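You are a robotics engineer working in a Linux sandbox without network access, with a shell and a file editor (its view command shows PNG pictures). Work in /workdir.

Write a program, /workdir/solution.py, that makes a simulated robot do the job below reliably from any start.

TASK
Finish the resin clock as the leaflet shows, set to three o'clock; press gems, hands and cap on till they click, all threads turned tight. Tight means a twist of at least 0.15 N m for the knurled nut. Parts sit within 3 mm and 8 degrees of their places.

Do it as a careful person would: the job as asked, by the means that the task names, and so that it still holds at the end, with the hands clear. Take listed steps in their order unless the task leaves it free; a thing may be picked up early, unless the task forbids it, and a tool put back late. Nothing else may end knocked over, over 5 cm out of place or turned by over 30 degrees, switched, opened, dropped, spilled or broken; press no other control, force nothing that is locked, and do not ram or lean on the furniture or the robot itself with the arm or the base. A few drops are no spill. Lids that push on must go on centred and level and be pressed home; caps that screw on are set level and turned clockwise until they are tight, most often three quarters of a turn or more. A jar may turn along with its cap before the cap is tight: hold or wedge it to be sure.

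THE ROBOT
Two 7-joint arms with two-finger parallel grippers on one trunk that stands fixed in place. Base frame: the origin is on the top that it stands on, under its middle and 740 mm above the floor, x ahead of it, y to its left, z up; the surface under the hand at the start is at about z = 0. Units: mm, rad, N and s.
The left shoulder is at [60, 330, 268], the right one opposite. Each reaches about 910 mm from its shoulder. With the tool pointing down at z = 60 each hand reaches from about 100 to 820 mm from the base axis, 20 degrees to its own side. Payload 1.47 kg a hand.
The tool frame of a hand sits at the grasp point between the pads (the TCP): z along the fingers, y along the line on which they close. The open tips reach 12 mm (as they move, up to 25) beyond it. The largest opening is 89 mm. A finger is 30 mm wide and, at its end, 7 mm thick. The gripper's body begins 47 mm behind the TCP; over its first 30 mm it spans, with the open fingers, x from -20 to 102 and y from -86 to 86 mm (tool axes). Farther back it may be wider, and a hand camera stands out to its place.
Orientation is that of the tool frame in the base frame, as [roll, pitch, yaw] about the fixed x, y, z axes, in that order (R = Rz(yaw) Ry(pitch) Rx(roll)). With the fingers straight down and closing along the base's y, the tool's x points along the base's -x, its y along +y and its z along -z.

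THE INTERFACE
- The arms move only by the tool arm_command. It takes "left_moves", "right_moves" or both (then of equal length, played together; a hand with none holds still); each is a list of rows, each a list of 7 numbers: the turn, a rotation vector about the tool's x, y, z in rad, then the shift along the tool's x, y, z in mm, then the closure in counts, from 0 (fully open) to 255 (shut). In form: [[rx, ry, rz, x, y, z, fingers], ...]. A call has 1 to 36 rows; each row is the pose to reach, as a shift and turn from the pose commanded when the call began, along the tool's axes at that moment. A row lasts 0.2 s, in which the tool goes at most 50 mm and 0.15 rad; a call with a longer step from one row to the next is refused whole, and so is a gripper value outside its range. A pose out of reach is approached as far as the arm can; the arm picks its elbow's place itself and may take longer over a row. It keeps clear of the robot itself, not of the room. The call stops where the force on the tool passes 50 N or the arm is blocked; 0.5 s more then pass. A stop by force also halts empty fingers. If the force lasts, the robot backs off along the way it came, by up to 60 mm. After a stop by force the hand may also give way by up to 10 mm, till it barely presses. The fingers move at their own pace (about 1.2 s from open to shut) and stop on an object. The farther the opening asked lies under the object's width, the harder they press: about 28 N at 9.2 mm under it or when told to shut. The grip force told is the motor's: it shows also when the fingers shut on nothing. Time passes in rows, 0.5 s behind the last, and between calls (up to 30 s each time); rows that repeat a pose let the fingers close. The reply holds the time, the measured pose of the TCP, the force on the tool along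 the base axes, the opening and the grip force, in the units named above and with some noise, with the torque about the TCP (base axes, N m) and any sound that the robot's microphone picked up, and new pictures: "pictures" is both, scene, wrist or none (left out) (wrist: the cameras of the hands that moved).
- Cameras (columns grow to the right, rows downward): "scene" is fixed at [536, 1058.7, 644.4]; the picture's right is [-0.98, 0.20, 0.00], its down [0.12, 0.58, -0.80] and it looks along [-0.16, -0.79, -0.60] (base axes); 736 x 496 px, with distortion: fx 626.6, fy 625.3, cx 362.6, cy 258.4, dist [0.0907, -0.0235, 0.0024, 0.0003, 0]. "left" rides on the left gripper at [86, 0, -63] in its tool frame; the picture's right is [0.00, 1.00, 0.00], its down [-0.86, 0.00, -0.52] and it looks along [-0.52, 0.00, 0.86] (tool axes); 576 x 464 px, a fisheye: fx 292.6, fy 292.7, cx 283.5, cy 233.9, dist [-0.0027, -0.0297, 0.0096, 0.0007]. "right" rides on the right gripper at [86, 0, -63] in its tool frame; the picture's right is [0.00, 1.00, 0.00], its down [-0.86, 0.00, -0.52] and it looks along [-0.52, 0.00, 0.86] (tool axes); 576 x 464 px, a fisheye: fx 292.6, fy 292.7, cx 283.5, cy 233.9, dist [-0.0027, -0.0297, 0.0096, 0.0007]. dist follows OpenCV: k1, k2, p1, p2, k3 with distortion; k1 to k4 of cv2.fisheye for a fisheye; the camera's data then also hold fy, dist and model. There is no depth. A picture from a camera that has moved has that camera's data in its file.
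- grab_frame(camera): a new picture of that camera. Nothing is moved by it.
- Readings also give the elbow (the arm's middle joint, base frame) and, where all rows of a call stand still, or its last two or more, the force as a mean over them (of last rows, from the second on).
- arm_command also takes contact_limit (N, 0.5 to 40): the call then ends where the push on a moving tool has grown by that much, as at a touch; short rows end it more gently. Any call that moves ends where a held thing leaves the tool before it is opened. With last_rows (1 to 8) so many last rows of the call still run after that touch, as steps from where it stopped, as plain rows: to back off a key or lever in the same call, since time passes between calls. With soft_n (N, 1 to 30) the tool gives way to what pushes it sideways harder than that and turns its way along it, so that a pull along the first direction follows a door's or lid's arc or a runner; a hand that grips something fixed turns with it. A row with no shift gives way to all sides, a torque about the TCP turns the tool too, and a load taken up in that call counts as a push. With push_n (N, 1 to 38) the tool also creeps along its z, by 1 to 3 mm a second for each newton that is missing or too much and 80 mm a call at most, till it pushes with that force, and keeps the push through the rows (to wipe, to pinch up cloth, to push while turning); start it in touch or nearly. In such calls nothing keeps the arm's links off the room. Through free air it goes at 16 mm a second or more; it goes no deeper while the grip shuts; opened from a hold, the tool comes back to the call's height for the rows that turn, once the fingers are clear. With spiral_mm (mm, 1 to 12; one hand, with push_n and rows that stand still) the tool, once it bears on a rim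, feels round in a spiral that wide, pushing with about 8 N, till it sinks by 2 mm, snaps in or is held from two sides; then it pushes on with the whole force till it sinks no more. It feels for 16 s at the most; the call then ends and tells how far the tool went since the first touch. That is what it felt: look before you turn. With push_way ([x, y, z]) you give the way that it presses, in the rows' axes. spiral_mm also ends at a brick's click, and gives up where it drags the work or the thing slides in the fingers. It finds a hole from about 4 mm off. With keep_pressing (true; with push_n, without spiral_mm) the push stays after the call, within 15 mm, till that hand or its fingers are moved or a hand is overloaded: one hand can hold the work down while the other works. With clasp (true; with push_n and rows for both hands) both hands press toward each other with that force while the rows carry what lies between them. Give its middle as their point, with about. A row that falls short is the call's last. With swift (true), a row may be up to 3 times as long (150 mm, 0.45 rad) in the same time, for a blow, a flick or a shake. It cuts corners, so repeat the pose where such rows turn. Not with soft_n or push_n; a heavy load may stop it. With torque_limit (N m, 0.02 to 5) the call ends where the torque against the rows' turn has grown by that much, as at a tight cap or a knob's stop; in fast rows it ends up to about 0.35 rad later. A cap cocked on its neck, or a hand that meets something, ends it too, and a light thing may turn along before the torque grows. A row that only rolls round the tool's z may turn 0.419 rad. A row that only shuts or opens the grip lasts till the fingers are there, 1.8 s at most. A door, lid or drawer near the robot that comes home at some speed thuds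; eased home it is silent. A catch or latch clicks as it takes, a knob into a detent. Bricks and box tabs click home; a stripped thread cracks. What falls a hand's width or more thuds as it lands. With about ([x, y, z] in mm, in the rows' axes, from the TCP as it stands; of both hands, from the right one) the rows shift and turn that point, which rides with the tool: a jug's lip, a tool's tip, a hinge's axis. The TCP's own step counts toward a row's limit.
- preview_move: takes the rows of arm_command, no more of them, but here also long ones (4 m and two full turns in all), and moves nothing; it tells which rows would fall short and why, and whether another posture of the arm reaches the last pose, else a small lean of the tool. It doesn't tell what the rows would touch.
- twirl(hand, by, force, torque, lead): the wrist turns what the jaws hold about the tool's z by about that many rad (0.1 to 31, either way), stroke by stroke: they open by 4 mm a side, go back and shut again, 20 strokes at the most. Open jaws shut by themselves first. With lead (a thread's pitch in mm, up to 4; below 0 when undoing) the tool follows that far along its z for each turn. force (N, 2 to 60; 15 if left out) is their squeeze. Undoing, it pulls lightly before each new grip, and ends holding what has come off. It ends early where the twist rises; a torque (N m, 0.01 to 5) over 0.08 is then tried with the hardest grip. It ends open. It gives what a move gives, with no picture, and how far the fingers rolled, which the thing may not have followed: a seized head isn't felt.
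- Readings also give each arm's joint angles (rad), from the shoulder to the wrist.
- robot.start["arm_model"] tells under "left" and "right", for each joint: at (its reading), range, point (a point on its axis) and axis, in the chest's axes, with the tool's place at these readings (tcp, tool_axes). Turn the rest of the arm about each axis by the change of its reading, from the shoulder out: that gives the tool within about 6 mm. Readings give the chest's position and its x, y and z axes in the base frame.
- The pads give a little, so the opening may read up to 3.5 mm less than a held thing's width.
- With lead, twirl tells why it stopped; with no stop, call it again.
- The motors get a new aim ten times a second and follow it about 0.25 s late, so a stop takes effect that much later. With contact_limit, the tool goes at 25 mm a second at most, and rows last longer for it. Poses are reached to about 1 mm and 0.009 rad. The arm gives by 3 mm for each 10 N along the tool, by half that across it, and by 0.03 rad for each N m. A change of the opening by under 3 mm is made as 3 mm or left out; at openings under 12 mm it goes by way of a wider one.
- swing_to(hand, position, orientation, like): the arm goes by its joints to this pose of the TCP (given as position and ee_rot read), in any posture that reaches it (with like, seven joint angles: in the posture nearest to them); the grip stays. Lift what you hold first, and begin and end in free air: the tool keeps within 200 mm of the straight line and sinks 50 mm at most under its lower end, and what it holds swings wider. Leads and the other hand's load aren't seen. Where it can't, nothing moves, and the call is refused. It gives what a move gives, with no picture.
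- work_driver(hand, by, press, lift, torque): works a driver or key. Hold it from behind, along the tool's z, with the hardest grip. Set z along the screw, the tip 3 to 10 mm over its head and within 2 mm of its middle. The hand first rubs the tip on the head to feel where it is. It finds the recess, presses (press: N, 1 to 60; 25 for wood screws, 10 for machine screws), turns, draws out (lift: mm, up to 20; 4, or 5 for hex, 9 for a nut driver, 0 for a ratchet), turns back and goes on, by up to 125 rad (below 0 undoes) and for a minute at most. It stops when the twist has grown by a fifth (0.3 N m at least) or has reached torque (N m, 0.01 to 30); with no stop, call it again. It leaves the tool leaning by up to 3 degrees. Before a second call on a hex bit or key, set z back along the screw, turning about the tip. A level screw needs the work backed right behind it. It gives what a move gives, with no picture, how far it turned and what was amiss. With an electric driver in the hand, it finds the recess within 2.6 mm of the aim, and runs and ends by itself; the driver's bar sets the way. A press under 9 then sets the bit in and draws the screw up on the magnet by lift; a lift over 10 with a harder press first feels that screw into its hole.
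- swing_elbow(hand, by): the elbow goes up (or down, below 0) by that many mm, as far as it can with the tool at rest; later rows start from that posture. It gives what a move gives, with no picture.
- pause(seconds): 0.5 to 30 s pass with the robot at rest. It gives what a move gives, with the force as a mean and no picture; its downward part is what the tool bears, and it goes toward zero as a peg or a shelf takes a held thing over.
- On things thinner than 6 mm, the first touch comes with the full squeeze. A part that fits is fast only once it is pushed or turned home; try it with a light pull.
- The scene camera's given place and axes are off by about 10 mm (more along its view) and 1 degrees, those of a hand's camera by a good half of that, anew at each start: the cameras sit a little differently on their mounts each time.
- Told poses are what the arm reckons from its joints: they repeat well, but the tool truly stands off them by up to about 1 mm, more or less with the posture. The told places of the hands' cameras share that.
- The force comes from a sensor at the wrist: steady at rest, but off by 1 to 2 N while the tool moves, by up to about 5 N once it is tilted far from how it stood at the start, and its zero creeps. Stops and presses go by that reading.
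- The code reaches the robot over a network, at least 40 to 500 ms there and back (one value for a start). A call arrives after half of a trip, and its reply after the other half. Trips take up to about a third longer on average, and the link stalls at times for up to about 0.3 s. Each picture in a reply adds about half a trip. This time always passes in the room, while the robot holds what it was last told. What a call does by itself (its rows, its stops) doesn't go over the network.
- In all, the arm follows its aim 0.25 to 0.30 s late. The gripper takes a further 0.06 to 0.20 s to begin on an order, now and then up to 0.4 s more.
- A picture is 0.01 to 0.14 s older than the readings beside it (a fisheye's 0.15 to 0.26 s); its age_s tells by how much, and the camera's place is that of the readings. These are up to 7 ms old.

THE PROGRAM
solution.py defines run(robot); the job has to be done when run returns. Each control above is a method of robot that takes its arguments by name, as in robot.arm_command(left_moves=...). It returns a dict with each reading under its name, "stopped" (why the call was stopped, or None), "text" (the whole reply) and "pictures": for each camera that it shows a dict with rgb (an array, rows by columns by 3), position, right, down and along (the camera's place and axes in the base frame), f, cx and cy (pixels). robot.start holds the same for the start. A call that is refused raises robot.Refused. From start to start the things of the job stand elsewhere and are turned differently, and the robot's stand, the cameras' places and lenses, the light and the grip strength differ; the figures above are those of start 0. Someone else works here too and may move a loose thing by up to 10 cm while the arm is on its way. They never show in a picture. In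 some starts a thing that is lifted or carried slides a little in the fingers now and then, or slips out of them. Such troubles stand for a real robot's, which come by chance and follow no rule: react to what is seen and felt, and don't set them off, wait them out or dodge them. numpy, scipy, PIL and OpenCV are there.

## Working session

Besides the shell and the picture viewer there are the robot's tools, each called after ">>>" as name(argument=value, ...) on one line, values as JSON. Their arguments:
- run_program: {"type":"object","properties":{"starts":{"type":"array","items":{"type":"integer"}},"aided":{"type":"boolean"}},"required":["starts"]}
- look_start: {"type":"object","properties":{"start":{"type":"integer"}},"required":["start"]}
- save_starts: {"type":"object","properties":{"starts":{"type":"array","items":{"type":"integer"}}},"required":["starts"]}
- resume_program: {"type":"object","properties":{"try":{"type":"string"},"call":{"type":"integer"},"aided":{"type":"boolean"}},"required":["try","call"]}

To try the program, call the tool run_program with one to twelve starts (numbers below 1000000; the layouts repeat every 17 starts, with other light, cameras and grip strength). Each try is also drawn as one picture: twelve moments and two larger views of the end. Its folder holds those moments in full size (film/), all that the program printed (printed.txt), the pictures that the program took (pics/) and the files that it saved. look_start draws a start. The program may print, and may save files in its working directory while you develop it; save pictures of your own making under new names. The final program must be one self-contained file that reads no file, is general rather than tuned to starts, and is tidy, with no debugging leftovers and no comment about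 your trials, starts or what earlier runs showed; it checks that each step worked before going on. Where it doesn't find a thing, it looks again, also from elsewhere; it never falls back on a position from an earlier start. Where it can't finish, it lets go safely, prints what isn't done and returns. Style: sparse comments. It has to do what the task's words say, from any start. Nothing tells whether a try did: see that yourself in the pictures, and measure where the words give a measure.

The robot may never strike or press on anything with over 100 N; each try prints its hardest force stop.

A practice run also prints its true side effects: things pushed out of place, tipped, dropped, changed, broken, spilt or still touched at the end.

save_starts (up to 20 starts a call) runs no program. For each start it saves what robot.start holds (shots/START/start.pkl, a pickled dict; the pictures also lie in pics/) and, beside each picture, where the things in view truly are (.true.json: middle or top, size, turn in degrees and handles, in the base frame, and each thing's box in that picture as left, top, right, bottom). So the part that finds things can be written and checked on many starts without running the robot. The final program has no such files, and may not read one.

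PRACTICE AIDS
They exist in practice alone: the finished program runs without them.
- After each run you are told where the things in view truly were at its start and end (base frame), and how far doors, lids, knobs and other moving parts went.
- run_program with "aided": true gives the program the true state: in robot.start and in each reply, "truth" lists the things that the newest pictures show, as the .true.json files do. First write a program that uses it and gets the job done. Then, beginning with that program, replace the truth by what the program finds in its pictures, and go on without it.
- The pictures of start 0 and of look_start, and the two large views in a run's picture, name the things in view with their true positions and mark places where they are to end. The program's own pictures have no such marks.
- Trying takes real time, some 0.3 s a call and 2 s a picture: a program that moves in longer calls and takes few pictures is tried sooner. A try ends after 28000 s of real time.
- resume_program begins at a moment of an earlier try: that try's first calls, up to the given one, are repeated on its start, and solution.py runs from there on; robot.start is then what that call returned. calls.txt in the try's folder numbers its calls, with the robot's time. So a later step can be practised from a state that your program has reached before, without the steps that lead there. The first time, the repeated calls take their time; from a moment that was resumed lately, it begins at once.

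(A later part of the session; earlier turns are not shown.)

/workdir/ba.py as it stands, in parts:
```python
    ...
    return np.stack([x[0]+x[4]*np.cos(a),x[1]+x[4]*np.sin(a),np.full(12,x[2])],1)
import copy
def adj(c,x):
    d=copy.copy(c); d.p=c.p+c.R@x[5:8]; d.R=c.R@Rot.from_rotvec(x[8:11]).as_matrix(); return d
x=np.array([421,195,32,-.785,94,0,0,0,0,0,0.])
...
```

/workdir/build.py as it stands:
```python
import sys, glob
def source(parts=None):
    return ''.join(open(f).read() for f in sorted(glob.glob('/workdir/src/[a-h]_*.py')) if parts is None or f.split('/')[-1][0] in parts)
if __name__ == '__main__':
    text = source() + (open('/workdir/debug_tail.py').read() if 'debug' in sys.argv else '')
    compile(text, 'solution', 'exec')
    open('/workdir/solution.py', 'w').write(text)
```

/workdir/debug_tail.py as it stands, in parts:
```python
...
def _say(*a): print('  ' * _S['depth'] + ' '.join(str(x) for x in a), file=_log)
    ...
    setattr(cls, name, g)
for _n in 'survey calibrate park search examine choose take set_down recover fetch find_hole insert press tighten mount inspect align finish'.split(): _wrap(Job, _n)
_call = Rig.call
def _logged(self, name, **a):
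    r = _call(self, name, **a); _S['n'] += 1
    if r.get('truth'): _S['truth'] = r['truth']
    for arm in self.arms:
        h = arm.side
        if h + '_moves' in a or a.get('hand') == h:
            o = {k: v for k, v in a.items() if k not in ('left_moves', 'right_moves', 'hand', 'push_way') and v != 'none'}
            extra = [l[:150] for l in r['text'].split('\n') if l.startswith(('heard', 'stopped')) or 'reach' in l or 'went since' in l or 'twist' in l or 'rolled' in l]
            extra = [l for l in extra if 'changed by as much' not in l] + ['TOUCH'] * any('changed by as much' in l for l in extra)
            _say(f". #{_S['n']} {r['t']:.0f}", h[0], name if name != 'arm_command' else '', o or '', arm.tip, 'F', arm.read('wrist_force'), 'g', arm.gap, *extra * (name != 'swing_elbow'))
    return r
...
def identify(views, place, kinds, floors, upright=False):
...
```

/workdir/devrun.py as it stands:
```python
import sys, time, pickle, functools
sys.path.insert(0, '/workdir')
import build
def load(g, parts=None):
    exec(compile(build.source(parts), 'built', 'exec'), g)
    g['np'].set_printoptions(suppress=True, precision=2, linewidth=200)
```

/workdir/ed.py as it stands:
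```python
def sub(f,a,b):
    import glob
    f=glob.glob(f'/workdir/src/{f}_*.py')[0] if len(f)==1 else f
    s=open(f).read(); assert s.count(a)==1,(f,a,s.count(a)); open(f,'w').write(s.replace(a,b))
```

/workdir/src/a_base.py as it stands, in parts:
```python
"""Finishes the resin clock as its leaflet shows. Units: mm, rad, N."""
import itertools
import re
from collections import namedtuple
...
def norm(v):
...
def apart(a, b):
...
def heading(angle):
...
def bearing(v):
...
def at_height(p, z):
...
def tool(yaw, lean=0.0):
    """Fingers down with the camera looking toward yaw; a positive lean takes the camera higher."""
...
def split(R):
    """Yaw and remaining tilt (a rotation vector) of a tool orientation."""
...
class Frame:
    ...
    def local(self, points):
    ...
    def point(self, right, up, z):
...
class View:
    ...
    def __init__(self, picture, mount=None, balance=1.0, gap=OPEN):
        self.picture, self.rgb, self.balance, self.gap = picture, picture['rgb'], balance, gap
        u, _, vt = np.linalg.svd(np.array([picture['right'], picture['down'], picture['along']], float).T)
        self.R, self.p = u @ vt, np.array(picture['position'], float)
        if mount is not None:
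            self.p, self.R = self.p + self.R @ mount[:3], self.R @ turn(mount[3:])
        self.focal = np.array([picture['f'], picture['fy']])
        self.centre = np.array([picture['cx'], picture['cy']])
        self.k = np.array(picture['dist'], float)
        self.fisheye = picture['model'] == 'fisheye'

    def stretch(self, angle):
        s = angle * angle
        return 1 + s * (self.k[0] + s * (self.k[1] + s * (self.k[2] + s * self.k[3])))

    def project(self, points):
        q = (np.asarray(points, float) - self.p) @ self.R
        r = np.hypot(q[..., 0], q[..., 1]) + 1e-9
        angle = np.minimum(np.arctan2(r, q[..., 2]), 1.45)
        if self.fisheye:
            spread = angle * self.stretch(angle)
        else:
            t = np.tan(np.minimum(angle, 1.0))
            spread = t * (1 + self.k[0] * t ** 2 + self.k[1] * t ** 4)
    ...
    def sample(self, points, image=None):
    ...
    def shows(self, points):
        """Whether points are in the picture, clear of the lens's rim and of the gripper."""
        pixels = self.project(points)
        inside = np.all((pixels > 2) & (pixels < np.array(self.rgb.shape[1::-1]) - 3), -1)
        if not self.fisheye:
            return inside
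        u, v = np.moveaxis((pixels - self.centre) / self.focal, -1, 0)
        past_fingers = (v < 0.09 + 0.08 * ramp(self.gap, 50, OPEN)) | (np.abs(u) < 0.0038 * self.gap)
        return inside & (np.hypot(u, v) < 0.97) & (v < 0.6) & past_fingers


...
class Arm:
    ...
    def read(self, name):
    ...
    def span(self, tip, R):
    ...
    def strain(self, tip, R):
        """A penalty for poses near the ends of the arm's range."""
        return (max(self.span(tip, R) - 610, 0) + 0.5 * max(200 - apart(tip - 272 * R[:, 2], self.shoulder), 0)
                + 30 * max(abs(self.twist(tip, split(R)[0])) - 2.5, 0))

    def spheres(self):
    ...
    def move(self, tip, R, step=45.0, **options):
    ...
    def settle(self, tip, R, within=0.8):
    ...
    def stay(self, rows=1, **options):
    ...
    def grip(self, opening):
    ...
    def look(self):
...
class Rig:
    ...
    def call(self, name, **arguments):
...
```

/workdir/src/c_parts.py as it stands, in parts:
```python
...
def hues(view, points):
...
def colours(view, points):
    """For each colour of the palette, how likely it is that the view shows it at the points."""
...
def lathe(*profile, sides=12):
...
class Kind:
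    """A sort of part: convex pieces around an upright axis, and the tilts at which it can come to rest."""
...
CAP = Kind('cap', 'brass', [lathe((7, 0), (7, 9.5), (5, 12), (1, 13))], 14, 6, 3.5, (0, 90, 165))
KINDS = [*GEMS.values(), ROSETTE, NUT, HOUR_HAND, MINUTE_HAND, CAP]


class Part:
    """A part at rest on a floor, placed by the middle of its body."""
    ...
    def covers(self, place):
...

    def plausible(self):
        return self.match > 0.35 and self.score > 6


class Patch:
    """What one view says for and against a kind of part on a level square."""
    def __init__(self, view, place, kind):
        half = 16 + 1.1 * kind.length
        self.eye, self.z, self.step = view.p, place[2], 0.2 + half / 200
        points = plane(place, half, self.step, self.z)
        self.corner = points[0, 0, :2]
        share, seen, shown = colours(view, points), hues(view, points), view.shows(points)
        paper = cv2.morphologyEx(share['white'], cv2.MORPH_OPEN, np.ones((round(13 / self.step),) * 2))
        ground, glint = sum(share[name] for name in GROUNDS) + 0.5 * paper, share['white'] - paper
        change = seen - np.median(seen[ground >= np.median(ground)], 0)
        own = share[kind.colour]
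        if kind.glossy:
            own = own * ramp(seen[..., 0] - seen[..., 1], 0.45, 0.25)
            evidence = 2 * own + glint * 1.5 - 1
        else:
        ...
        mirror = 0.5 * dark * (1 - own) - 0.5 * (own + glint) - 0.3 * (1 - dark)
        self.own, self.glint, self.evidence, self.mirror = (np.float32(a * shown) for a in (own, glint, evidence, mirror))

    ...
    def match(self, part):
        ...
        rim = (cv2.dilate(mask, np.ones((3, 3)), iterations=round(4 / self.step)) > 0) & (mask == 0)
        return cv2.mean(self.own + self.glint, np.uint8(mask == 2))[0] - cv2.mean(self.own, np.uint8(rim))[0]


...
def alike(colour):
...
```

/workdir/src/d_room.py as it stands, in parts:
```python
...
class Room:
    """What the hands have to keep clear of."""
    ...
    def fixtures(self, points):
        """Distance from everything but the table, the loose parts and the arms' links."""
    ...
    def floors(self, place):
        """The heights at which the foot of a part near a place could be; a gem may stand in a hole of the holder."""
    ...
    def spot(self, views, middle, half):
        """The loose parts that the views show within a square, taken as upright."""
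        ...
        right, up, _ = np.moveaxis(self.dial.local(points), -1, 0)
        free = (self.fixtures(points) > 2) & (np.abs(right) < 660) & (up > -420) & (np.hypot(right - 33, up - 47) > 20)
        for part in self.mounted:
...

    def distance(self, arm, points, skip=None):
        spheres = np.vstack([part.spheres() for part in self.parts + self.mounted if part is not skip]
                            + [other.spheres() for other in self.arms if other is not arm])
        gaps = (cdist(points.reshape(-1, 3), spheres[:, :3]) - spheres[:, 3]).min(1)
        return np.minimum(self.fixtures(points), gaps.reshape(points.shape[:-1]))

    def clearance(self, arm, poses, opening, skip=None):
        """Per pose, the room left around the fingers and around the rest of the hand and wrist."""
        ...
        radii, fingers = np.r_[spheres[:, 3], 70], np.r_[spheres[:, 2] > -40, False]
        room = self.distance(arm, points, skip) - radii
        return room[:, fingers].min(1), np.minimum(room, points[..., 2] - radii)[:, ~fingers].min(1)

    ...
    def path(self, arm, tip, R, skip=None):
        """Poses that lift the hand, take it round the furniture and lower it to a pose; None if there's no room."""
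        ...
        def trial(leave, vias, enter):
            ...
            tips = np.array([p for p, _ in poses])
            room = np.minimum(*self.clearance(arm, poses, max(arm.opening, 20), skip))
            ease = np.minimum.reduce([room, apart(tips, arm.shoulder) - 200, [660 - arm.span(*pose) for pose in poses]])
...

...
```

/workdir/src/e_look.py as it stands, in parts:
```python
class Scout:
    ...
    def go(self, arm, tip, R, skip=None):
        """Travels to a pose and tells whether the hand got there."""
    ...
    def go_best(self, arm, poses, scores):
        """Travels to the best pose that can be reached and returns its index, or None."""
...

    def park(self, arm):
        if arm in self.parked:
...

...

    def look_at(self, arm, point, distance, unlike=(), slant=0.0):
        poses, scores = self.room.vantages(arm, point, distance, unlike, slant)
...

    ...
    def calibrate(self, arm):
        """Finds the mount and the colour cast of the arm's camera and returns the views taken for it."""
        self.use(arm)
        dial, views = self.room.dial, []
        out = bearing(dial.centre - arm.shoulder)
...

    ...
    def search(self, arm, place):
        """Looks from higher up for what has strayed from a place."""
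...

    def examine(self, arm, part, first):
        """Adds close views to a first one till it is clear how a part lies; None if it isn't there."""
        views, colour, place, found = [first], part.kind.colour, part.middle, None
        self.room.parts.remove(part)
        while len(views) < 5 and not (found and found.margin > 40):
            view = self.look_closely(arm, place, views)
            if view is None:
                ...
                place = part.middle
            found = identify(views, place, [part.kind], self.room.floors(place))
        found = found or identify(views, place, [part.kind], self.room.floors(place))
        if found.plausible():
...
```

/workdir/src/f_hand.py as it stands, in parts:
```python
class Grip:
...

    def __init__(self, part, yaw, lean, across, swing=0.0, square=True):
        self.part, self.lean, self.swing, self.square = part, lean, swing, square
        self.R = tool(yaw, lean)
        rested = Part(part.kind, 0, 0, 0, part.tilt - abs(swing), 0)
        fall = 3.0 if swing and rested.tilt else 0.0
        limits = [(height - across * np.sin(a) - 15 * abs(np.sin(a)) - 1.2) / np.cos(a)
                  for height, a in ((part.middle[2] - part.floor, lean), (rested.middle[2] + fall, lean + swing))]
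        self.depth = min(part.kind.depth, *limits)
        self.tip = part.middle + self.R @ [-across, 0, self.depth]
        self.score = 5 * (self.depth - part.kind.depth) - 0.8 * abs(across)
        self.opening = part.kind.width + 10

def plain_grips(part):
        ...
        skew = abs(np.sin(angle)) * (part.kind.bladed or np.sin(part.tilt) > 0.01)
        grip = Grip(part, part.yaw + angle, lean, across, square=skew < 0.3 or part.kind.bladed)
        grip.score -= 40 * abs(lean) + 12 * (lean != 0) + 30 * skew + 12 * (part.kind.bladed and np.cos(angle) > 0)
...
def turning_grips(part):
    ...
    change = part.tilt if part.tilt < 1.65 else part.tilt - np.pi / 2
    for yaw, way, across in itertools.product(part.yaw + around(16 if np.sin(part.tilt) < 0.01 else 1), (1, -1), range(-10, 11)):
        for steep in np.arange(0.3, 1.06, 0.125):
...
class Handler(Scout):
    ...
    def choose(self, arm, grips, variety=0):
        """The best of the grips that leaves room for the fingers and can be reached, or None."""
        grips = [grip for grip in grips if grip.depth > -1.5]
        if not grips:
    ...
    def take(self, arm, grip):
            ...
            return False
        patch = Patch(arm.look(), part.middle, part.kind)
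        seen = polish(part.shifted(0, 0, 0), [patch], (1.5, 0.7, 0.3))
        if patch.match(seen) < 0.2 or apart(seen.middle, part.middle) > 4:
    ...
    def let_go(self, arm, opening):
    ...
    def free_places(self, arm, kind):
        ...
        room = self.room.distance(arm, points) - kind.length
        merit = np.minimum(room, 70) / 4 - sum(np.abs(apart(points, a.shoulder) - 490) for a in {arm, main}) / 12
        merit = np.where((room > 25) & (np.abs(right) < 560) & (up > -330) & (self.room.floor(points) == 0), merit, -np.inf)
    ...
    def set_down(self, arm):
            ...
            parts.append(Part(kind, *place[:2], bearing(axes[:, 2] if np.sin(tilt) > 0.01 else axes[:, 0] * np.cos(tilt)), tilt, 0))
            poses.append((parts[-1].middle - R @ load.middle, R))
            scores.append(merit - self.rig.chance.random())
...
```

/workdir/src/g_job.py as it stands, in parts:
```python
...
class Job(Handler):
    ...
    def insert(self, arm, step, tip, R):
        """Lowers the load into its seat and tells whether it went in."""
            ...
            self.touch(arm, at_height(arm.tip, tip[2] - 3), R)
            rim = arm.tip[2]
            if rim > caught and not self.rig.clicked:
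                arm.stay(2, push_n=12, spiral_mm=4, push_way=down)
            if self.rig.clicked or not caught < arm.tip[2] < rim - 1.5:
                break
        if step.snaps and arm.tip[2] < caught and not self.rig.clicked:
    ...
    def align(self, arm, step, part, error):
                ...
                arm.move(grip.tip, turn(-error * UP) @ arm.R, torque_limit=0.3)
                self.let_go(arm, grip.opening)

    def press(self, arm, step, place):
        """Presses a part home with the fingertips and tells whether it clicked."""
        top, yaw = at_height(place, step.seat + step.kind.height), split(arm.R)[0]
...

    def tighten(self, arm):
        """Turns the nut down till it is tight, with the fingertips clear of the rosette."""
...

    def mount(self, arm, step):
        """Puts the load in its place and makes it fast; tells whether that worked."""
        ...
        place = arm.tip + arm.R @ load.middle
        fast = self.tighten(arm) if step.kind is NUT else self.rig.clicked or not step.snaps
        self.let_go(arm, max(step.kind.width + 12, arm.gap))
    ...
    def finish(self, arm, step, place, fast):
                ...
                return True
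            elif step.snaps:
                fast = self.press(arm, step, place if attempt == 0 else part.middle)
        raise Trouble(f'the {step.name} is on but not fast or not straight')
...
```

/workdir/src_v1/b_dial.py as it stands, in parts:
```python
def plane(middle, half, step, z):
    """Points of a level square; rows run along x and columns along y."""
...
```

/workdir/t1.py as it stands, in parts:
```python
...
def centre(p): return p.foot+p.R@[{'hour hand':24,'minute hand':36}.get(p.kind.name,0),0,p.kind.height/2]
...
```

```bash
cd /workdir; python3 - <<'E'
from ed import sub
sub('a','import itertools\n','import copy\nimport itertools\n')
sub('a','''        self.fisheye = picture['model'] == 'fisheye'
''','''        self.fisheye = picture['model'] == 'fisheye'
        self.blank = np.zeros(self.rgb.shape[:2], np.uint8)

    def without(self, parts, margin=2.0):
        """The same view with parts blanked out."""
        view = copy.copy(self)
        view.blank = self.blank.copy()
        for part in parts:
            for hull in part.kind.hulls:
                corners = cv2.convexHull(np.int32(self.project(part.foot + hull.points @ part.R.T).round()))
                cv2.fillConvexPoly(view.blank, corners, 1)
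                cv2.polylines(view.blank, [corners], True, 1, int(1 + 2 * margin * self.focal[0] / norm(part.foot - self.p)))
        return view
''')
sub('a','''        inside = np.all((pixels > 2) & (pixels < np.array(self.rgb.shape[1::-1]) - 3), -1)
''','''        size = np.array(self.rgb.shape[1::-1])
        column, row = np.moveaxis(np.clip(pixels.round().astype(int), 0, size - 1), -1, 0)
        inside = np.all((pixels > 2) & (pixels < size - 3), -1) & (self.blank[row, column] == 0)
''')
sub('a','''        return (max(self.span(tip, R) - 610, 0) + 0.5 * max(200 - apart(tip - 272 * R[:, 2], self.shoulder), 0)
                + 30 * max(abs(self.twist(tip, split(R)[0])) - 2.5, 0))
''','''        sideways = abs(R[:, 2] @ heading(bearing(tip - self.shoulder) + np.pi / 2))
        return (max(self.span(tip, R) - 610, 0) + 0.5 * max(200 - apart(tip - 272 * R[:, 2], self.shoulder), 0)
                + 30 * max(abs(self.twist(tip, split(R)[0])) - 2.5, 0) + 120 * max(sideways - 0.3, 0))

    def wound(self):
        """Whether the upper arm or the forearm has rolled far out of the arm's plane."""
        return np.abs(self.read('joint angles')[[2, 4]]).max() > 1.0

    def unwind(self):
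        tip, side = self.tip, SIDE[self.side]
        like = [-side * bearing(tip - self.shoulder), 0, 0, 1.5, 0, 1.4, side * self.twist(tip, split(self.R)[0])]
        with contextlib.suppress(self.rig.robot.Refused):
            self.rig.call('swing_to', hand=self.side, position=self.read('position').tolist(),
                          orientation=self.read('ee_rot').tolist(), like=[float(angle) for angle in like])
''')
sub('a','import copy\n','import contextlib\nimport copy\n')
# parts
sub('c','''KINDS = [*GEMS.values(), ROSETTE, NUT, HOUR_HAND, MINUTE_HAND, CAP]
''','''KINDS = [*GEMS.values(), ROSETTE, NUT, HOUR_HAND, MINUTE_HAND, CAP]
SPINDLE_AND_SUN = Kind('dial', 'brass', [lathe((5, 0), (4, 19), (2, 44)), lathe((15, 0), (15, 1)) + [47, -35, 0]], 10, 0, 0)
''')
sub('c','return self.match > 0.35 and','return self.match > 0.42 and')
sub('c','''        return cv2.mean(self.own + self.glint, np.uint8(mask == 2))[0] - cv2.mean(self.own, np.uint8(rim))[0]
''','''        filled = (self.own + self.glint)[mask == 2].sum() / max(self.shown[mask == 2].sum(), 0.75 * np.sum(mask == 2), 1)
        return filled - cv2.mean(self.own, np.uint8(rim))[0]
''')
sub('c','share, seen, shown = colours(view, points), hues(view, points), view.shows(points)','share, seen, self.shown = colours(view, points), hues(view, points), view.shows(points)')
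sub('c','np.float32(a * shown)','np.float32(a * self.shown)')
s=open('src/d_room.py').read()
a=s.index("        free = (self.fixtures(points) > 2)"); b=s.index("    def distance(")
s=s[:a]+'''        free = (self.fixtures(points) > 2) & (np.abs(right) < 680) & (up > -450)
        views = self.without_clock(views)
        shown = np.array([view.shows(points) for view in views])
        weights = shown * free * [(300 * (view.p[2] - points[..., 2]) / norm(points - view.p) ** 2) ** 2 for view in views]
        shares = [colours(view, points) for view in views]
        peaks, fits, parts = [], [], []
        for colour in sorted({kind.colour for kind in KINDS}):
            votes = weights * [cv2.blur(share[colour] * mask, (5, 5)) for share, mask in zip(shares, shown)]
            support = votes.sum(0) / (weights.sum(0) + 0.1)
            for i, j in np.argwhere((support > 0.3) & (support == ndimage.maximum_filter(support, 7))):
                best = [views[k] for k in np.argsort(-votes[:, i, j])[:3] if weights[k, i, j] > 0]
                peaks.append((support[i, j], colour, points[i, j], best))
        for _, colour, place, best in sorted(peaks, key=lambda peak: -peak[0]):
            if not any(part.covers(place) and part.match > 0.68 for part, _, _ in fits):
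                fits.append((identify(best, place, alike(colour), self.floors(place), upright=True), place, best))
        for part, place, best in sorted(fits, key=lambda fit: -fit[0].score * fit[0].match):
            if any(other.covers(place) for other in parts):
                continue
            if any(other.nears(part) and other.kind.colour == part.kind.colour for other in parts):
                rest = [view.without(parts, 1.0) for view in best]
                part = identify(rest, place, alike(part.kind.colour), self.floors(place), upright=True)
            if part.plausible() and not any(other.covers(part.middle) for other in parts):
                parts.append(part)
        return parts

    def without_clock(self, views):
        known = self.mounted + [Part(SPINDLE_AND_SUN, *self.dial.centre[:2], self.dial.yaw, 0.0, DIAL_Z)]
        return [view.without(known) for view in views]

    def without_neighbours(self, views, part):
        others = [other for other in self.parts if other is not part and other.nears(part)]
        return [view.without(others, 0.5) for view in self.without_clock(views)]

'''+s[b:]
open('src/d_room.py','w').write(s)
sub('c','''    def plausible(self):''','''    def nears(self, other):
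        mine, theirs = self.spheres(), other.spheres()
        return np.any(cdist(mine[:, :2], theirs[:, :2]) < mine[:, 3:] + theirs[:, 3] + 15)

    def plausible(self):''')
sub('d','''    def distance(self, arm, points, skip=None):
        spheres = np.vstack([part.spheres() for part in self.parts + self.mounted if part is not skip]
                            + [other.spheres() for other in self.arms if other is not arm])
''','''    def distance(self, arm, points, skip=None, arm_margin=10):
        spheres = np.vstack([part.spheres() for part in self.parts + self.mounted if part is not skip]
                            + [other.spheres() + [0, 0, 0, arm_margin] for other in self.arms if other is not arm])
''')
sub('d','def clearance(self, arm, poses, opening, skip=None):','def clearance(self, arm, poses, opening, skip=None, arm_margin=10):')
sub('d','room = self.distance(arm, points, skip) - radii','room = self.distance(arm, points, skip, arm_margin) - radii')
sub('d','room = np.minimum(*self.clearance(arm, poses, max(arm.opening, 20), skip))','room = np.minimum(*self.clearance(arm, poses, max(arm.opening, 20), skip, arm_margin=-20))')
# scout
s=open('src/e_look.py').read()
a=s.index("    def park(self, arm):"); b=s.index("    def look_at(")
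s=s[:a]+'''    def park(self, arm, place):
        """Rests an arm away from the dial and from a place."""
        if arm in self.parked and apart(arm.tip, place) > 220:
            return
        self.straighten(arm)
        poses, scores = [], []
        for angle, twist in itertools.product(np.radians(np.arange(-130, 131, 10)), (-1.5, 0, 1.5)):
            tip = at_height(arm.shoulder + 280 * heading(angle), 290)
            poses.append((tip, tool(angle + np.pi + twist)))
            away = min(apart(tip, self.room.dial.centre), 1.5 * apart(tip, place), 1.5 * apart(tip, [0, 0]))
            scores.append(away / 20 - 2 * abs(angle))
        self.go_best(arm, poses, np.where(np.minimum(*self.room.clearance(arm, poses, OPEN)) > 35, scores, -np.inf))
        self.rig.call('swing_elbow', hand=arm.side, by=200)
        self.parked.add(arm)

    def straighten(self, arm):
        """Brings an arm that has wound itself up back to a plain posture, high over the dial."""
        if arm.wound():
            out = bearing(self.room.dial.centre - arm.shoulder)
            twist = np.clip(arm.twist(arm.tip, split(arm.R)[0]), -2, 2)
            self.go(arm, at_height(arm.shoulder + 380 * heading(out), 240), tool(out + np.pi + twist))
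            if arm.wound() and arm.move(at_height(arm.tip, max(arm.tip[2], 200)), arm.R):
                arm.unwind()

    def use(self, arm, place):
        for other in self.rig.arms:
            if other is not arm:
                self.park(other, place)
        self.parked.discard(arm)
        self.straighten(arm)

'''+s[b:]
s=s.replace('''        self.use(arm)
        dial, views''','''        self.use(arm, self.room.dial.centre)
        dial, views''').replace('''            self.use(arm)
            mine''','''            self.use(arm, self.room.dial.centre)
            mine''')
s=s.replace("found = identify(views, place, [part.kind], self.room.floors(place))\n        found = found or identify(views, place, [part.kind], self.room.floors(place))",
"found = self.measure(views, part)\n        found = found or self.measure(views, part)")
s=s.replace('''    def examine(self''','''    def measure(self, views, part):
        return identify(self.room.without_neighbours(views, part), part.middle, [part.kind], self.room.floors(part.middle))

    def examine(self''')
open('src/e_look.py','w').write(s)
sub('g','self.use(arm)','self.use(arm, part.middle)')
sub('f','''        fall = 3.0 if swing and rested.tilt else 0.0
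        limits = [(height - across * np.sin(a) - 15 * abs(np.sin(a)) - 1.2) / np.cos(a)
                  for height, a in ((part.middle[2] - part.floor, lean), (rested.middle[2] + fall, lean + swing))]
        self.depth = min(part.kind.depth, *limits)
        self.tip = part.middle + self.R @ [-across, 0, self.depth]
        self.score = 5 * (self.depth - part.kind.depth) - 0.8 * abs(across)
''','''        before, after = (height - across * np.sin(a) - 15 * abs(np.sin(a)) - 1.2
                         for height, a in ((part.middle[2] - part.floor, lean), (rested.middle[2], lean + swing)))
        self.depth = min(part.kind.depth, before / np.cos(lean))
        self.fall = max(self.depth * np.cos(lean + swing) - after, 0)
        self.tip = part.middle + self.R @ [-across, 0, self.depth]
        self.score = 5 * (self.depth - part.kind.depth) - 0.8 * abs(across) - 4 * self.fall * (2 if part.kind.height > 15 else 1)
''')
sub('f','range(-10, 11)','range(-12, 13)')
sub('f','if grip.depth > -1.5]','if grip.depth > -1 and grip.fall < 9]')
sub('f','''        patch = Patch(arm.look(), part.middle, part.kind)
''','''        patch = Patch(*self.room.without_neighbours([arm.look()], part), part.middle, part.kind)
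''')
sub('f','''                self.room.parts.remove(part)
                if 6 < arm.gap < part.kind.width + (2 if grip.square else 6):
''','''                self.room.parts.remove(part)
                if 6 < arm.gap < part.kind.width + (6 if part.tilt else 2):
''')
sub('f','poses.append((parts[-1].middle - R @ load.middle, R))','poses.append((parts[-1].middle + grip.fall * UP - R @ load.middle, R))')
sub('f','merit = np.minimum(room, 70) / 4','merit = np.minimum(room, 130) / 6')
sub('f','''        self.let_go(arm, grip.opening)
        return False
''','''        self.let_go(arm, grip.opening)
        self.search(arm, part.middle)
        return False
''')
sub('f',', swing=0.0, square=True):',', swing=0.0):')
sub('f','self.part, self.lean, self.swing, self.square = part, lean, swing, square','self.part, self.lean, self.swing = part, lean, swing')
sub('f',', across, square=skew < 0.3 or part.kind.bladed)',', across)')
sub('g','''            rim = arm.tip[2]
            if rim > caught and not self.rig.clicked:
                arm.stay(2, push_n=12, spiral_mm=4, push_way=down)
''','''            rim = arm.tip[2]
            for options in ({}, {'spiral_mm': 4}):
                if arm.tip[2] > caught and not self.rig.clicked:
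                    arm.stay(3, push_n=10, push_way=down, **options)
''')
s=open('src/g_job.py').read()
a=s.index("    def tighten("); b=s.index("    def mount(")
s=s[:a]+'''    def tighten(self, arm, step, place):
        """Turns the nut down till it is tight, with the fingertips clear of the rosette."""
        arm.opening, turns = NUT.width + 12, 0
        if not self.go(arm, at_height(place, SPINDLE_TOP + 10), tool(split(arm.R)[0])):
            return False
        for _ in range(12):
            arm.opening = NUT.width + 12
            arm.stay()
            arm.settle(at_height(place, max(step.seat + 2.5 - 0.75 * turns, 43.7)), tool(split(arm.R)[0]))
            reply = self.rig.call('twirl', hand=arm.side, by=2 * np.pi, torque=0.25, lead=0.75)
            turns += reply['fingers rolled'] / (2 * np.pi)
            if 'rose to the torque' in reply['text'] and arm.gap > NUT.width:
                break
        else:
            turns = None
        self.let_go(arm, NUT.width + 12)
        return turns is not None

'''+s[b:]
s=s.replace("fast = self.tighten(arm) if step.kind is NUT else self.rig.clicked or not step.snaps","fast = self.rig.clicked if step.snaps else step.kind is ROSETTE")
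s=s.replace('''            elif step.snaps:
                fast = self.press(arm, step, place if attempt == 0 else part.middle)''','''            else:
                fast = (self.press if step.snaps else self.tighten)(arm, step, place if attempt == 0 else part.middle)''')
open('src/g_job.py','w').write(s)
s=open('debug_tail.py').read()
s=s.replace("arm.read('wrist_force'), 'g', arm.gap,","arm.read('wrist_force'), 'g', arm.gap, *(['q', arm.read('joint angles')] if np.abs(arm.read('joint angles')[[2,4]]).max()>.7 else []),")
s=s.replace("tighten mount inspect","tighten straighten mount inspect")
s+='''
_path, _reaches, _insert = Room.path, Arm.reaches, Job.insert
def _p(self, *a, **k):
    r = _path(self, *a, **k)
    if r is None: _say('! no path', a[1])
    return r
def _r(self, poses):
    r = _reaches(self, poses)
    if not r: _say('! no reach', poses[-1][0], _S.get('why', ''))
    return r
Room.path, Arm.reaches = _p, _r
_touch = Job.touch
def _t(self, arm, tip, R, *a):
    if arm.load and _S['truth'] and arm.load is not _S.get('load'):
        _S['load'] = arm.load; arm.look(); m = arm.tip + arm.R @ arm.load.middle
        _say('! held', [(x['name'], arm.R.T @ (x['centre'] - m), x['yaw'], x['tilt']) for x in _S['truth'] if x['centre'][2] > m[2] - 9 and apart(x['centre'], m) < (45 if arm.load.kind.bladed else 12)])
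    return _touch(self, arm, tip, R, *a)
Job.touch = _t
_unwind = Arm.unwind
def _u(self): _S.setdefault('events', []).append('unwind'); _unwind(self)
Arm.unwind = _u
_init = Rig.__init__
def _i(self, robot):
    _init(self, robot)
    class R:
        def __getattr__(s, n): return getattr(robot, n)
        def preview_move(s, **k):
            r = robot.preview_move(**k); _S['why'] = r['text'].split('(row')[-1][:110]; return r
    self.robot = R()
Rig.__init__ = _i
'''
open('debug_tail.py','w').write(s)
E
python3 build.py debug; cat data.py; cat t1.py
```

```text
import glob, pickle, numpy as np, os
def sets(g, pat='runs/02[01]*/data.pkl'):
    View, Frame, plane = g['View'], g['Frame'], g['plane']
    for f in sorted(glob.glob(pat)):
        D=pickle.load(open(f,'rb')); D['name']=f.split('/')[1]
        d=list(D['dials'].values())[0]; dial=Frame(*d[0][:2],d[1])
        side=lambda m:[s for s,mm in D['mounts'].items() if np.allclose(m,mm)][0]
        c=f.replace('data.pkl','recal.pkl')
        if not os.path.exists(c):
            pickle.dump({s:(lambda r:(r[0],r[1].centre,r[1].yaw))(g['calibrate']([View(p) for p,mm in D['survey'] if side(mm)==s],dial)) for s in D['mounts']},open(c,'wb'))
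        cal=pickle.load(open(c,'rb')); d=list(cal.values())[0]; D['dial']=dial=Frame(*d[1][:2],d[2]); D['cal']=cal
        bal={}
        for s,m in D['mounts'].items():
            vs=[View(p,m) for p,mm in D['survey'] if side(mm)==s][:5]
            P=plane(dial.point(-35,60,0),15,3.,32)
            bal[s]=210/np.median(np.vstack([v.sample(P)[v.shows(P)] for v in vs]),0)
        mk=lambda p,m:View(p,cal[side(m)][0],bal[side(m)])
        D['views']=[mk(p,m) for p,m in D['survey']]
        D['near']={}
        for t,p,m,tr in D['close']:
            if 'cap' in t['name'] or any(x['name']==t['name'] and g['apart'](x['centre'],t['centre'])<3 for x in tr):
                D['near'].setdefault((t['name'],tuple(t['centre'])),(t,[]))[1].append(mk(p,m))
        yield D
import devrun, glob, dev, pickle, mont, data, time
devrun.load(globals(),'abcde')
T=pickle.load(open('truth.pkl','rb')); ims=[]
def centre(p): return p.foot+p.R@[{'hour hand':24,'minute hand':36}.get(p.kind.name,0),0,p.kind.height/2]
for D in data.sets(globals()):
    room=Room([],D['dial']); t0=time.time(); room.find_furniture(D['views']); t1=time.time()
    parts=room.spot(D['views'],D['dial'].point(0,-60,0),560)
    L=lambda f:f and (room.dial.local(f.centre)[:2].round(),round(np.degrees(wrap(f.yaw-room.dial.yaw))))
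    print(D['name'],'holder',L(room.holder),'leaflet',L(room.leaflet),len(parts),f'{t1-t0:.0f}s {time.time()-t1:.0f}s','min match %.2f'%min(p.match for p in parts))
    left=list(parts)
    for t in T[int(D['name'].split('start')[1])]:
        p=min(parts,key=lambda p:apart(centre(p),t['centre'])); e=apart(centre(p),t['centre'])
        if e<8 and p in left: left.remove(p)
        if e>3.5 or p.kind.name not in t['name']: print('   ',t['name'],t['tilt'],t['centre'],'->',p.kind.name,round(np.degrees(p.tilt)),f'e {e:.1f} m {p.match:.2f} mg {p.margin:.0f}')
    for p in left: print('    extra',p.kind.name,round(np.degrees(p.tilt)),room.dial.local(p.middle).round(),f'm {p.match:.2f} s {p.score:.0f}')
    P=room.dial.point(*np.meshgrid(np.arange(-560,560,2.),np.arange(330,-380,-2.)),9)
    W=np.array([v.shows(P)*((v.p[2])/norm(P-v.p)**2)**6 for v in D['views']]); im=(sum(w[...,None]*v.sample(P)*v.balance for w,v in zip(W,D['views']))/(W.sum(0)[...,None]+1e-30)).clip(0,255).astype(np.uint8)[...,::-1].copy()
    px=lambda p:tuple(int(x) for x in ((room.dial.local(p)[0]+560)/2,(330-room.dial.local(p)[1])/2))
    for p in parts: cv2.circle(im,px(p.middle),9,(0,255,255))
    if room.holder: cv2.polylines(im,[np.array([px(room.holder.point(a,b,0)) for a,b in((-95,-70),(95,-70),(95,70),(-95,70))])],True,(0,0,255))
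    if room.leaflet: cv2.line(im,px(room.leaflet.point(-210,0,0)),px(room.leaflet.point(210,0,0)),(0,0,255))
    ims.append(im)
mont.mont(ims,'v/sv.png',3)
```

```bash
cd /workdir; python3 t1.py
```

```text
020_start16 holder (array([-260.,  -20.]), 0) leaflet (array([  4., 174.]), 6) 17 4s 20s min match 0.68
    extra cap 0 [202. -68.   6.] m 0.75 s 220
021_start0 holder (array([-260.,  -20.]), 0) leaflet (array([ 65., 194.]), -2) 17 4s 24s min match 0.50
    knurled nut 0 [356.0, -21.0, 5.0] -> nut 0 e 7.5 m 0.64 mg 495
    hour hand 0 [199.0, 129.0, 5.0] -> hour hand 0 e 6.0 m 0.60 mg 529
    extra cap 0 [265. -20.   6.] m 0.50 s 109
021_start11 holder (array([-260.,  -20.]), 0) leaflet (array([-106.,  208.]), 2) 17 4s 22s min match 0.56
    extra cap 0 [175.  74.   6.] m 0.56 s 126
021_start13 holder (array([-260.,  -20.]), 0) leaflet (array([-21., 173.]), -9) 18 4s 20s min match 0.43
    extra cap 0 [ 209. -232.    6.] m 0.68 s 186
    extra hour hand 0 [123. 155.   4.] m 0.43 s 177
021_start4 holder (array([-260.,  -20.]), 0) leaflet (array([-59., 205.]), -1) 18 4s 29s min match 0.61
    extra minute hand 0 [682.  14.   4.] m 0.77 s 699
    extra cap 0 [331. -58.   6.] m 0.61 s 170
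021_start5 holder (array([-246.,  -28.]), 2) leaflet (array([ 12., 200.]), -2) 17 4s 22s min match 0.64
    extra cap 0 [  85. -219.    6.] m 0.64 s 177
021_start6 holder (array([-260.,  -20.]), 0) leaflet (array([ 28., 176.]), -2) 17 4s 19s min match 0.63
    extra cap 0 [ 348. -131.    6.] m 0.63 s 170
```

```bash
cd /workdir; python3 - <<'E'
from ed import sub
sub('d','''        right, up, _ = np.moveaxis(self.dial.local(points), -1, 0)
        free = (self.fixtures(points) > 2) & (np.abs(right) < 680) & (up > -450)
''','''        free = (self.fixtures(points) > 2) & self.on_table(points)
''')
sub('d','if part.plausible() and not any(other.covers(part.middle) for other in parts):','if part.plausible() and self.on_table(part.middle) and not any(other.covers(part.middle) for other in parts):')
sub('d','''    def floor(self, points):''','''    def on_table(self, points, margin=0):
        return box(self.dial.local(points)[..., :2], [-660, -430], [660, 400]) < -margin

    def floor(self, points):''')
sub('f','''        right, up, _ = self.room.dial.local(points).T
''','')
sub('f','(np.abs(right) < 560) & (up > -330)','self.room.on_table(points, 110)')
E
cat >> data.py <<'E'

def runviews(g, run):
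    """calibrated views of a run by picture number"""
    import dev
    View=g['View']; files=sorted(glob.glob(f'{run}/pics/*.png')); out={}
    dial=g['rough_dial']([View(dev.pic(f)) for f in files[:3]])
    for side in ('left','right'):
        fs=[f for f in files[3:] if side in f]
        if not fs: continue
        r=g['calibrate']([View(dev.pic(f)) for f in fs[:5]],dial)
        m,d=r; vs=[View(dev.pic(f),m) for f in fs[:5]]
        P=g['plane'](d.point(-35,60,0),15,3.,32); b=210/np.median(np.vstack([v.sample(P)[v.shows(P)] for v in vs]),0)
        for f in fs: out[int(f.split('/')[-1].split('_')[0])]=(f,m,b)
        if len(fs)>len(files)/2: dial=d
    return dial,(lambda n,gap=89.:View(dev.pic(out[n][0]),out[n][1],out[n][2],gap)),sorted(out)
def desc(x): return f'<{x.kind.name} {x.middle.round(1)} yaw {np.degrees(x.yaw) % 360:.0f} tilt {np.degrees(x.tilt):.0f} fl {x.floor:.0f} m {x.match:.2f} s {x.score:.0f} mg {x.margin:.0f}>'
E
python3 - <<'E'
import devrun, data, time
devrun.load(globals(),'abcdefg')
dial,V,ns=data.runviews(globals(),'runs/025_start2')
room=Room([],dial); room.mounted=[s.part(dial) for s in STEPS[:2]]
t=time.time()
for p in room.spot([V(284),V(288)],np.array([336,-425,0.]),220): print(data.desc(p))
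print(time.time()-t)
dial,V,ns=data.runviews(globals(),'runs/025_start12')
room=Room([],dial); room.mounted=[s.part(dial) for s in STEPS[:-1]]
i=[n for n in ns if n>800][:14]; print(i)
for p in room.spot([V(n) for n in i],dial.centre,560): print(data.desc(p))
E
```

```text
<rosette [ 117.8 -182.5    4. ] yaw 8 tilt 0 fl 0 m 0.87 s 1459 mg inf>
<nut [ 172.6 -338.5    4.5] yaw 0 tilt 0 fl 0 m 0.79 s 510 mg 521>
<hour hand [ 359.1 -456.     4.5] yaw 272 tilt 0 fl 0 m 0.71 s 549 mg 313>
<orange gem [ 199.  -264.8   12.5] yaw 0 tilt 0 fl 0 m 0.88 s 373 mg inf>
<minute hand [ 410.3 -572.6    4.5] yaw 359 tilt 0 fl 0 m 0.55 s 215 mg 39>
<cap [ 267.8 -490.3    6. ] yaw 0 tilt 0 fl 0 m 0.60 s 162 mg 738>
3.6300196647644043
[801, 804, 807, 810, 814, 817, 820, 829, 833, 836, 840, 843, 847, 850]
<cap [ 475.9 -347.6    6. ] yaw 0 tilt 0 fl 0 m 0.69 s 206 mg 923>
```

```bash
cd /workdir; python3 - <<'E'
import devrun, data, time
devrun.load(globals(),'abcdefg')
dial,V,ns=data.runviews(globals(),'runs/025_start2')
room=Room([],dial); room.mounted=[s.part(dial) for s in STEPS[:2]]
_i=identify
def identify(v,p,*a,**k):
    r=_i(v,p,*a,**k); print('  ',p,data.desc(r)); return r
room.spot([V(284),V(288)],np.array([366,-455,0.]),60)
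E
```

```text
   [ 368.5 -445.     9. ] <hour hand [ 358.6 -492.8    4.5] yaw 84 tilt 0 fl 0 m 0.54 s 468 mg 67>
   [ 358.5 -457.5    9. ] <hour hand [ 359.1 -456.     4.5] yaw 272 tilt 0 fl 0 m 0.71 s 549 mg 313>
   [ 368.5 -445.     9. ] <hour hand [ 370.6 -442.7    4.5] yaw 253 tilt 0 fl 0 m 0.36 s 169 mg 1>
```

```bash
cd /workdir; python3 - <<'E'
from ed import sub
sub('c',"part.score += 6 * (tilt == 0)","part.score = part.score * (np.clip(part.match, 0.1, 0.6) / 0.6 if upright else 1) + 6 * (tilt == 0)")
import devrun, data, time
devrun.load(globals(),'abcdefg')
dial,V,ns=data.runviews(globals(),'runs/025_start2')
room=Room([],dial); room.mounted=[s.part(dial) for s in STEPS[:2]]
for vs in ((284,288),(292,297,300,305,309,314)):
  for p in room.spot([V(n) for n in vs],np.array([366,-455,0.]),60): print(data.desc(p))
E
cat > exp_drop.py <<'E'
import sys; sys.path.insert(0, '/workdir')
import devrun, build
exec(compile(build.source()+open('/workdir/debug_tail.py').read(),'b','exec'))
E
grep -n "" runs/025_start6/calls.txt | awk '$2>1290' | head -0; grep "> mount.*\(hour\|nut\)\|> fetch.*hour" runs/025_start6/log.txt; grep -A1 "> fetch.*hour" runs/025_start6/log.txt | head; python3 lg.py 25 6 505 520 all | cut -c1-100
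```

```text
<hour hand [ 359.1 -456.     4.5] yaw 272 tilt 0 fl 0 m 0.71 s 549 mg 370>
<black gem [ 368.9 -443.2   12.5] yaw 0 tilt 0 fl 0 m 0.76 s 169 mg 131>
<hour hand [ 359.2 -457.1    4.5] yaw 272 tilt 0 fl 0 m 0.73 s 506 mg 362>
<black gem [ 369.6 -444.    12.5] yaw 0 tilt 0 fl 0 m 0.67 s 144 mg 101>
> mount #517 r nut
> fetch #534 hour hand at 3 0
> mount #544 r hour hand at 3
> mount #563 r minute hand at 12
> fetch #534 hour hand at 3 0
  > park #534 l
. #505 1134 r [188.7 151.2 6.7] F [-0.1 -0.3 0.4] g 37.2
. #506 1135 r [182.8 141.4 34.2] F [-0.5 -0.6 -0.2] g 37.2
< set_down None
. #507 1139 r [199.5 150.6 57.1] F [0.1 0.2 -1.2] g 88.8
> examine #508 r <nut [184.7 144.6 4.5] yaw 240 tilt 0 fl 0 m 0.00 s 0 mg 0>
. #509 1144 r [195.9 133.3 57.] F [-0.1 -0.1 -0.9] g 88.8
< examine <nut [184. 144. 4.5] yaw 0 tilt 0 fl 0 m 0.72 s 566 mg 600>
truth [(knurled nut, [185.0, 145.0, 5.0], 163.0, 0)]
< choose <grip nut yaw 345 lean 0.00 swing 0.00 depth 1.2 tip [184. 144. 3.3] open 36>
> take #510 r <grip nut yaw 345 lean 0.00 swing 0.00 depth 1.2 tip [184. 144. 3.3] open 36>
. #511 1151 r [188.7 140.4 109.8] F [-0.2 0.1 -0.8] g 36.0
. #512 1154 r [184.4 143.9 57.9] F [-0.2 0.2 -0.4] g 36.0
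. #514 1158 r {contact_limit: 8} [183.7 143.9 19.1] F [-0.1 -0.6 -0.2] g 36.0
. #515 1160 r {contact_limit: 5} [184.3 144.4 3.7] F [-0.3 0. -0.9] g 36.0
. #516 1162 r [184.7 144.6 4.2] F [-0.2 0.4 -0.4] g 23.9
. #517 1164 r [185.3 144.3 28.6] F [-0.1 -0.1 -1.] g 23.9
< take True
> mount #517 r nut
. #518 1169 r [359.2 -171.2 91.2] F [0.1 0. -0.5] g 23.9
. #519 1170 r [358.9 -170.4 84.3] F [0.1 -0.1 -0.5] g 23.9
. #520 1171 r [359.8 -170.3 84.5] F [-0.2 0.3 -1.] g 23.9
```

```bash
cd /workdir; python3 build.py debug
```

```text
(no output)
```

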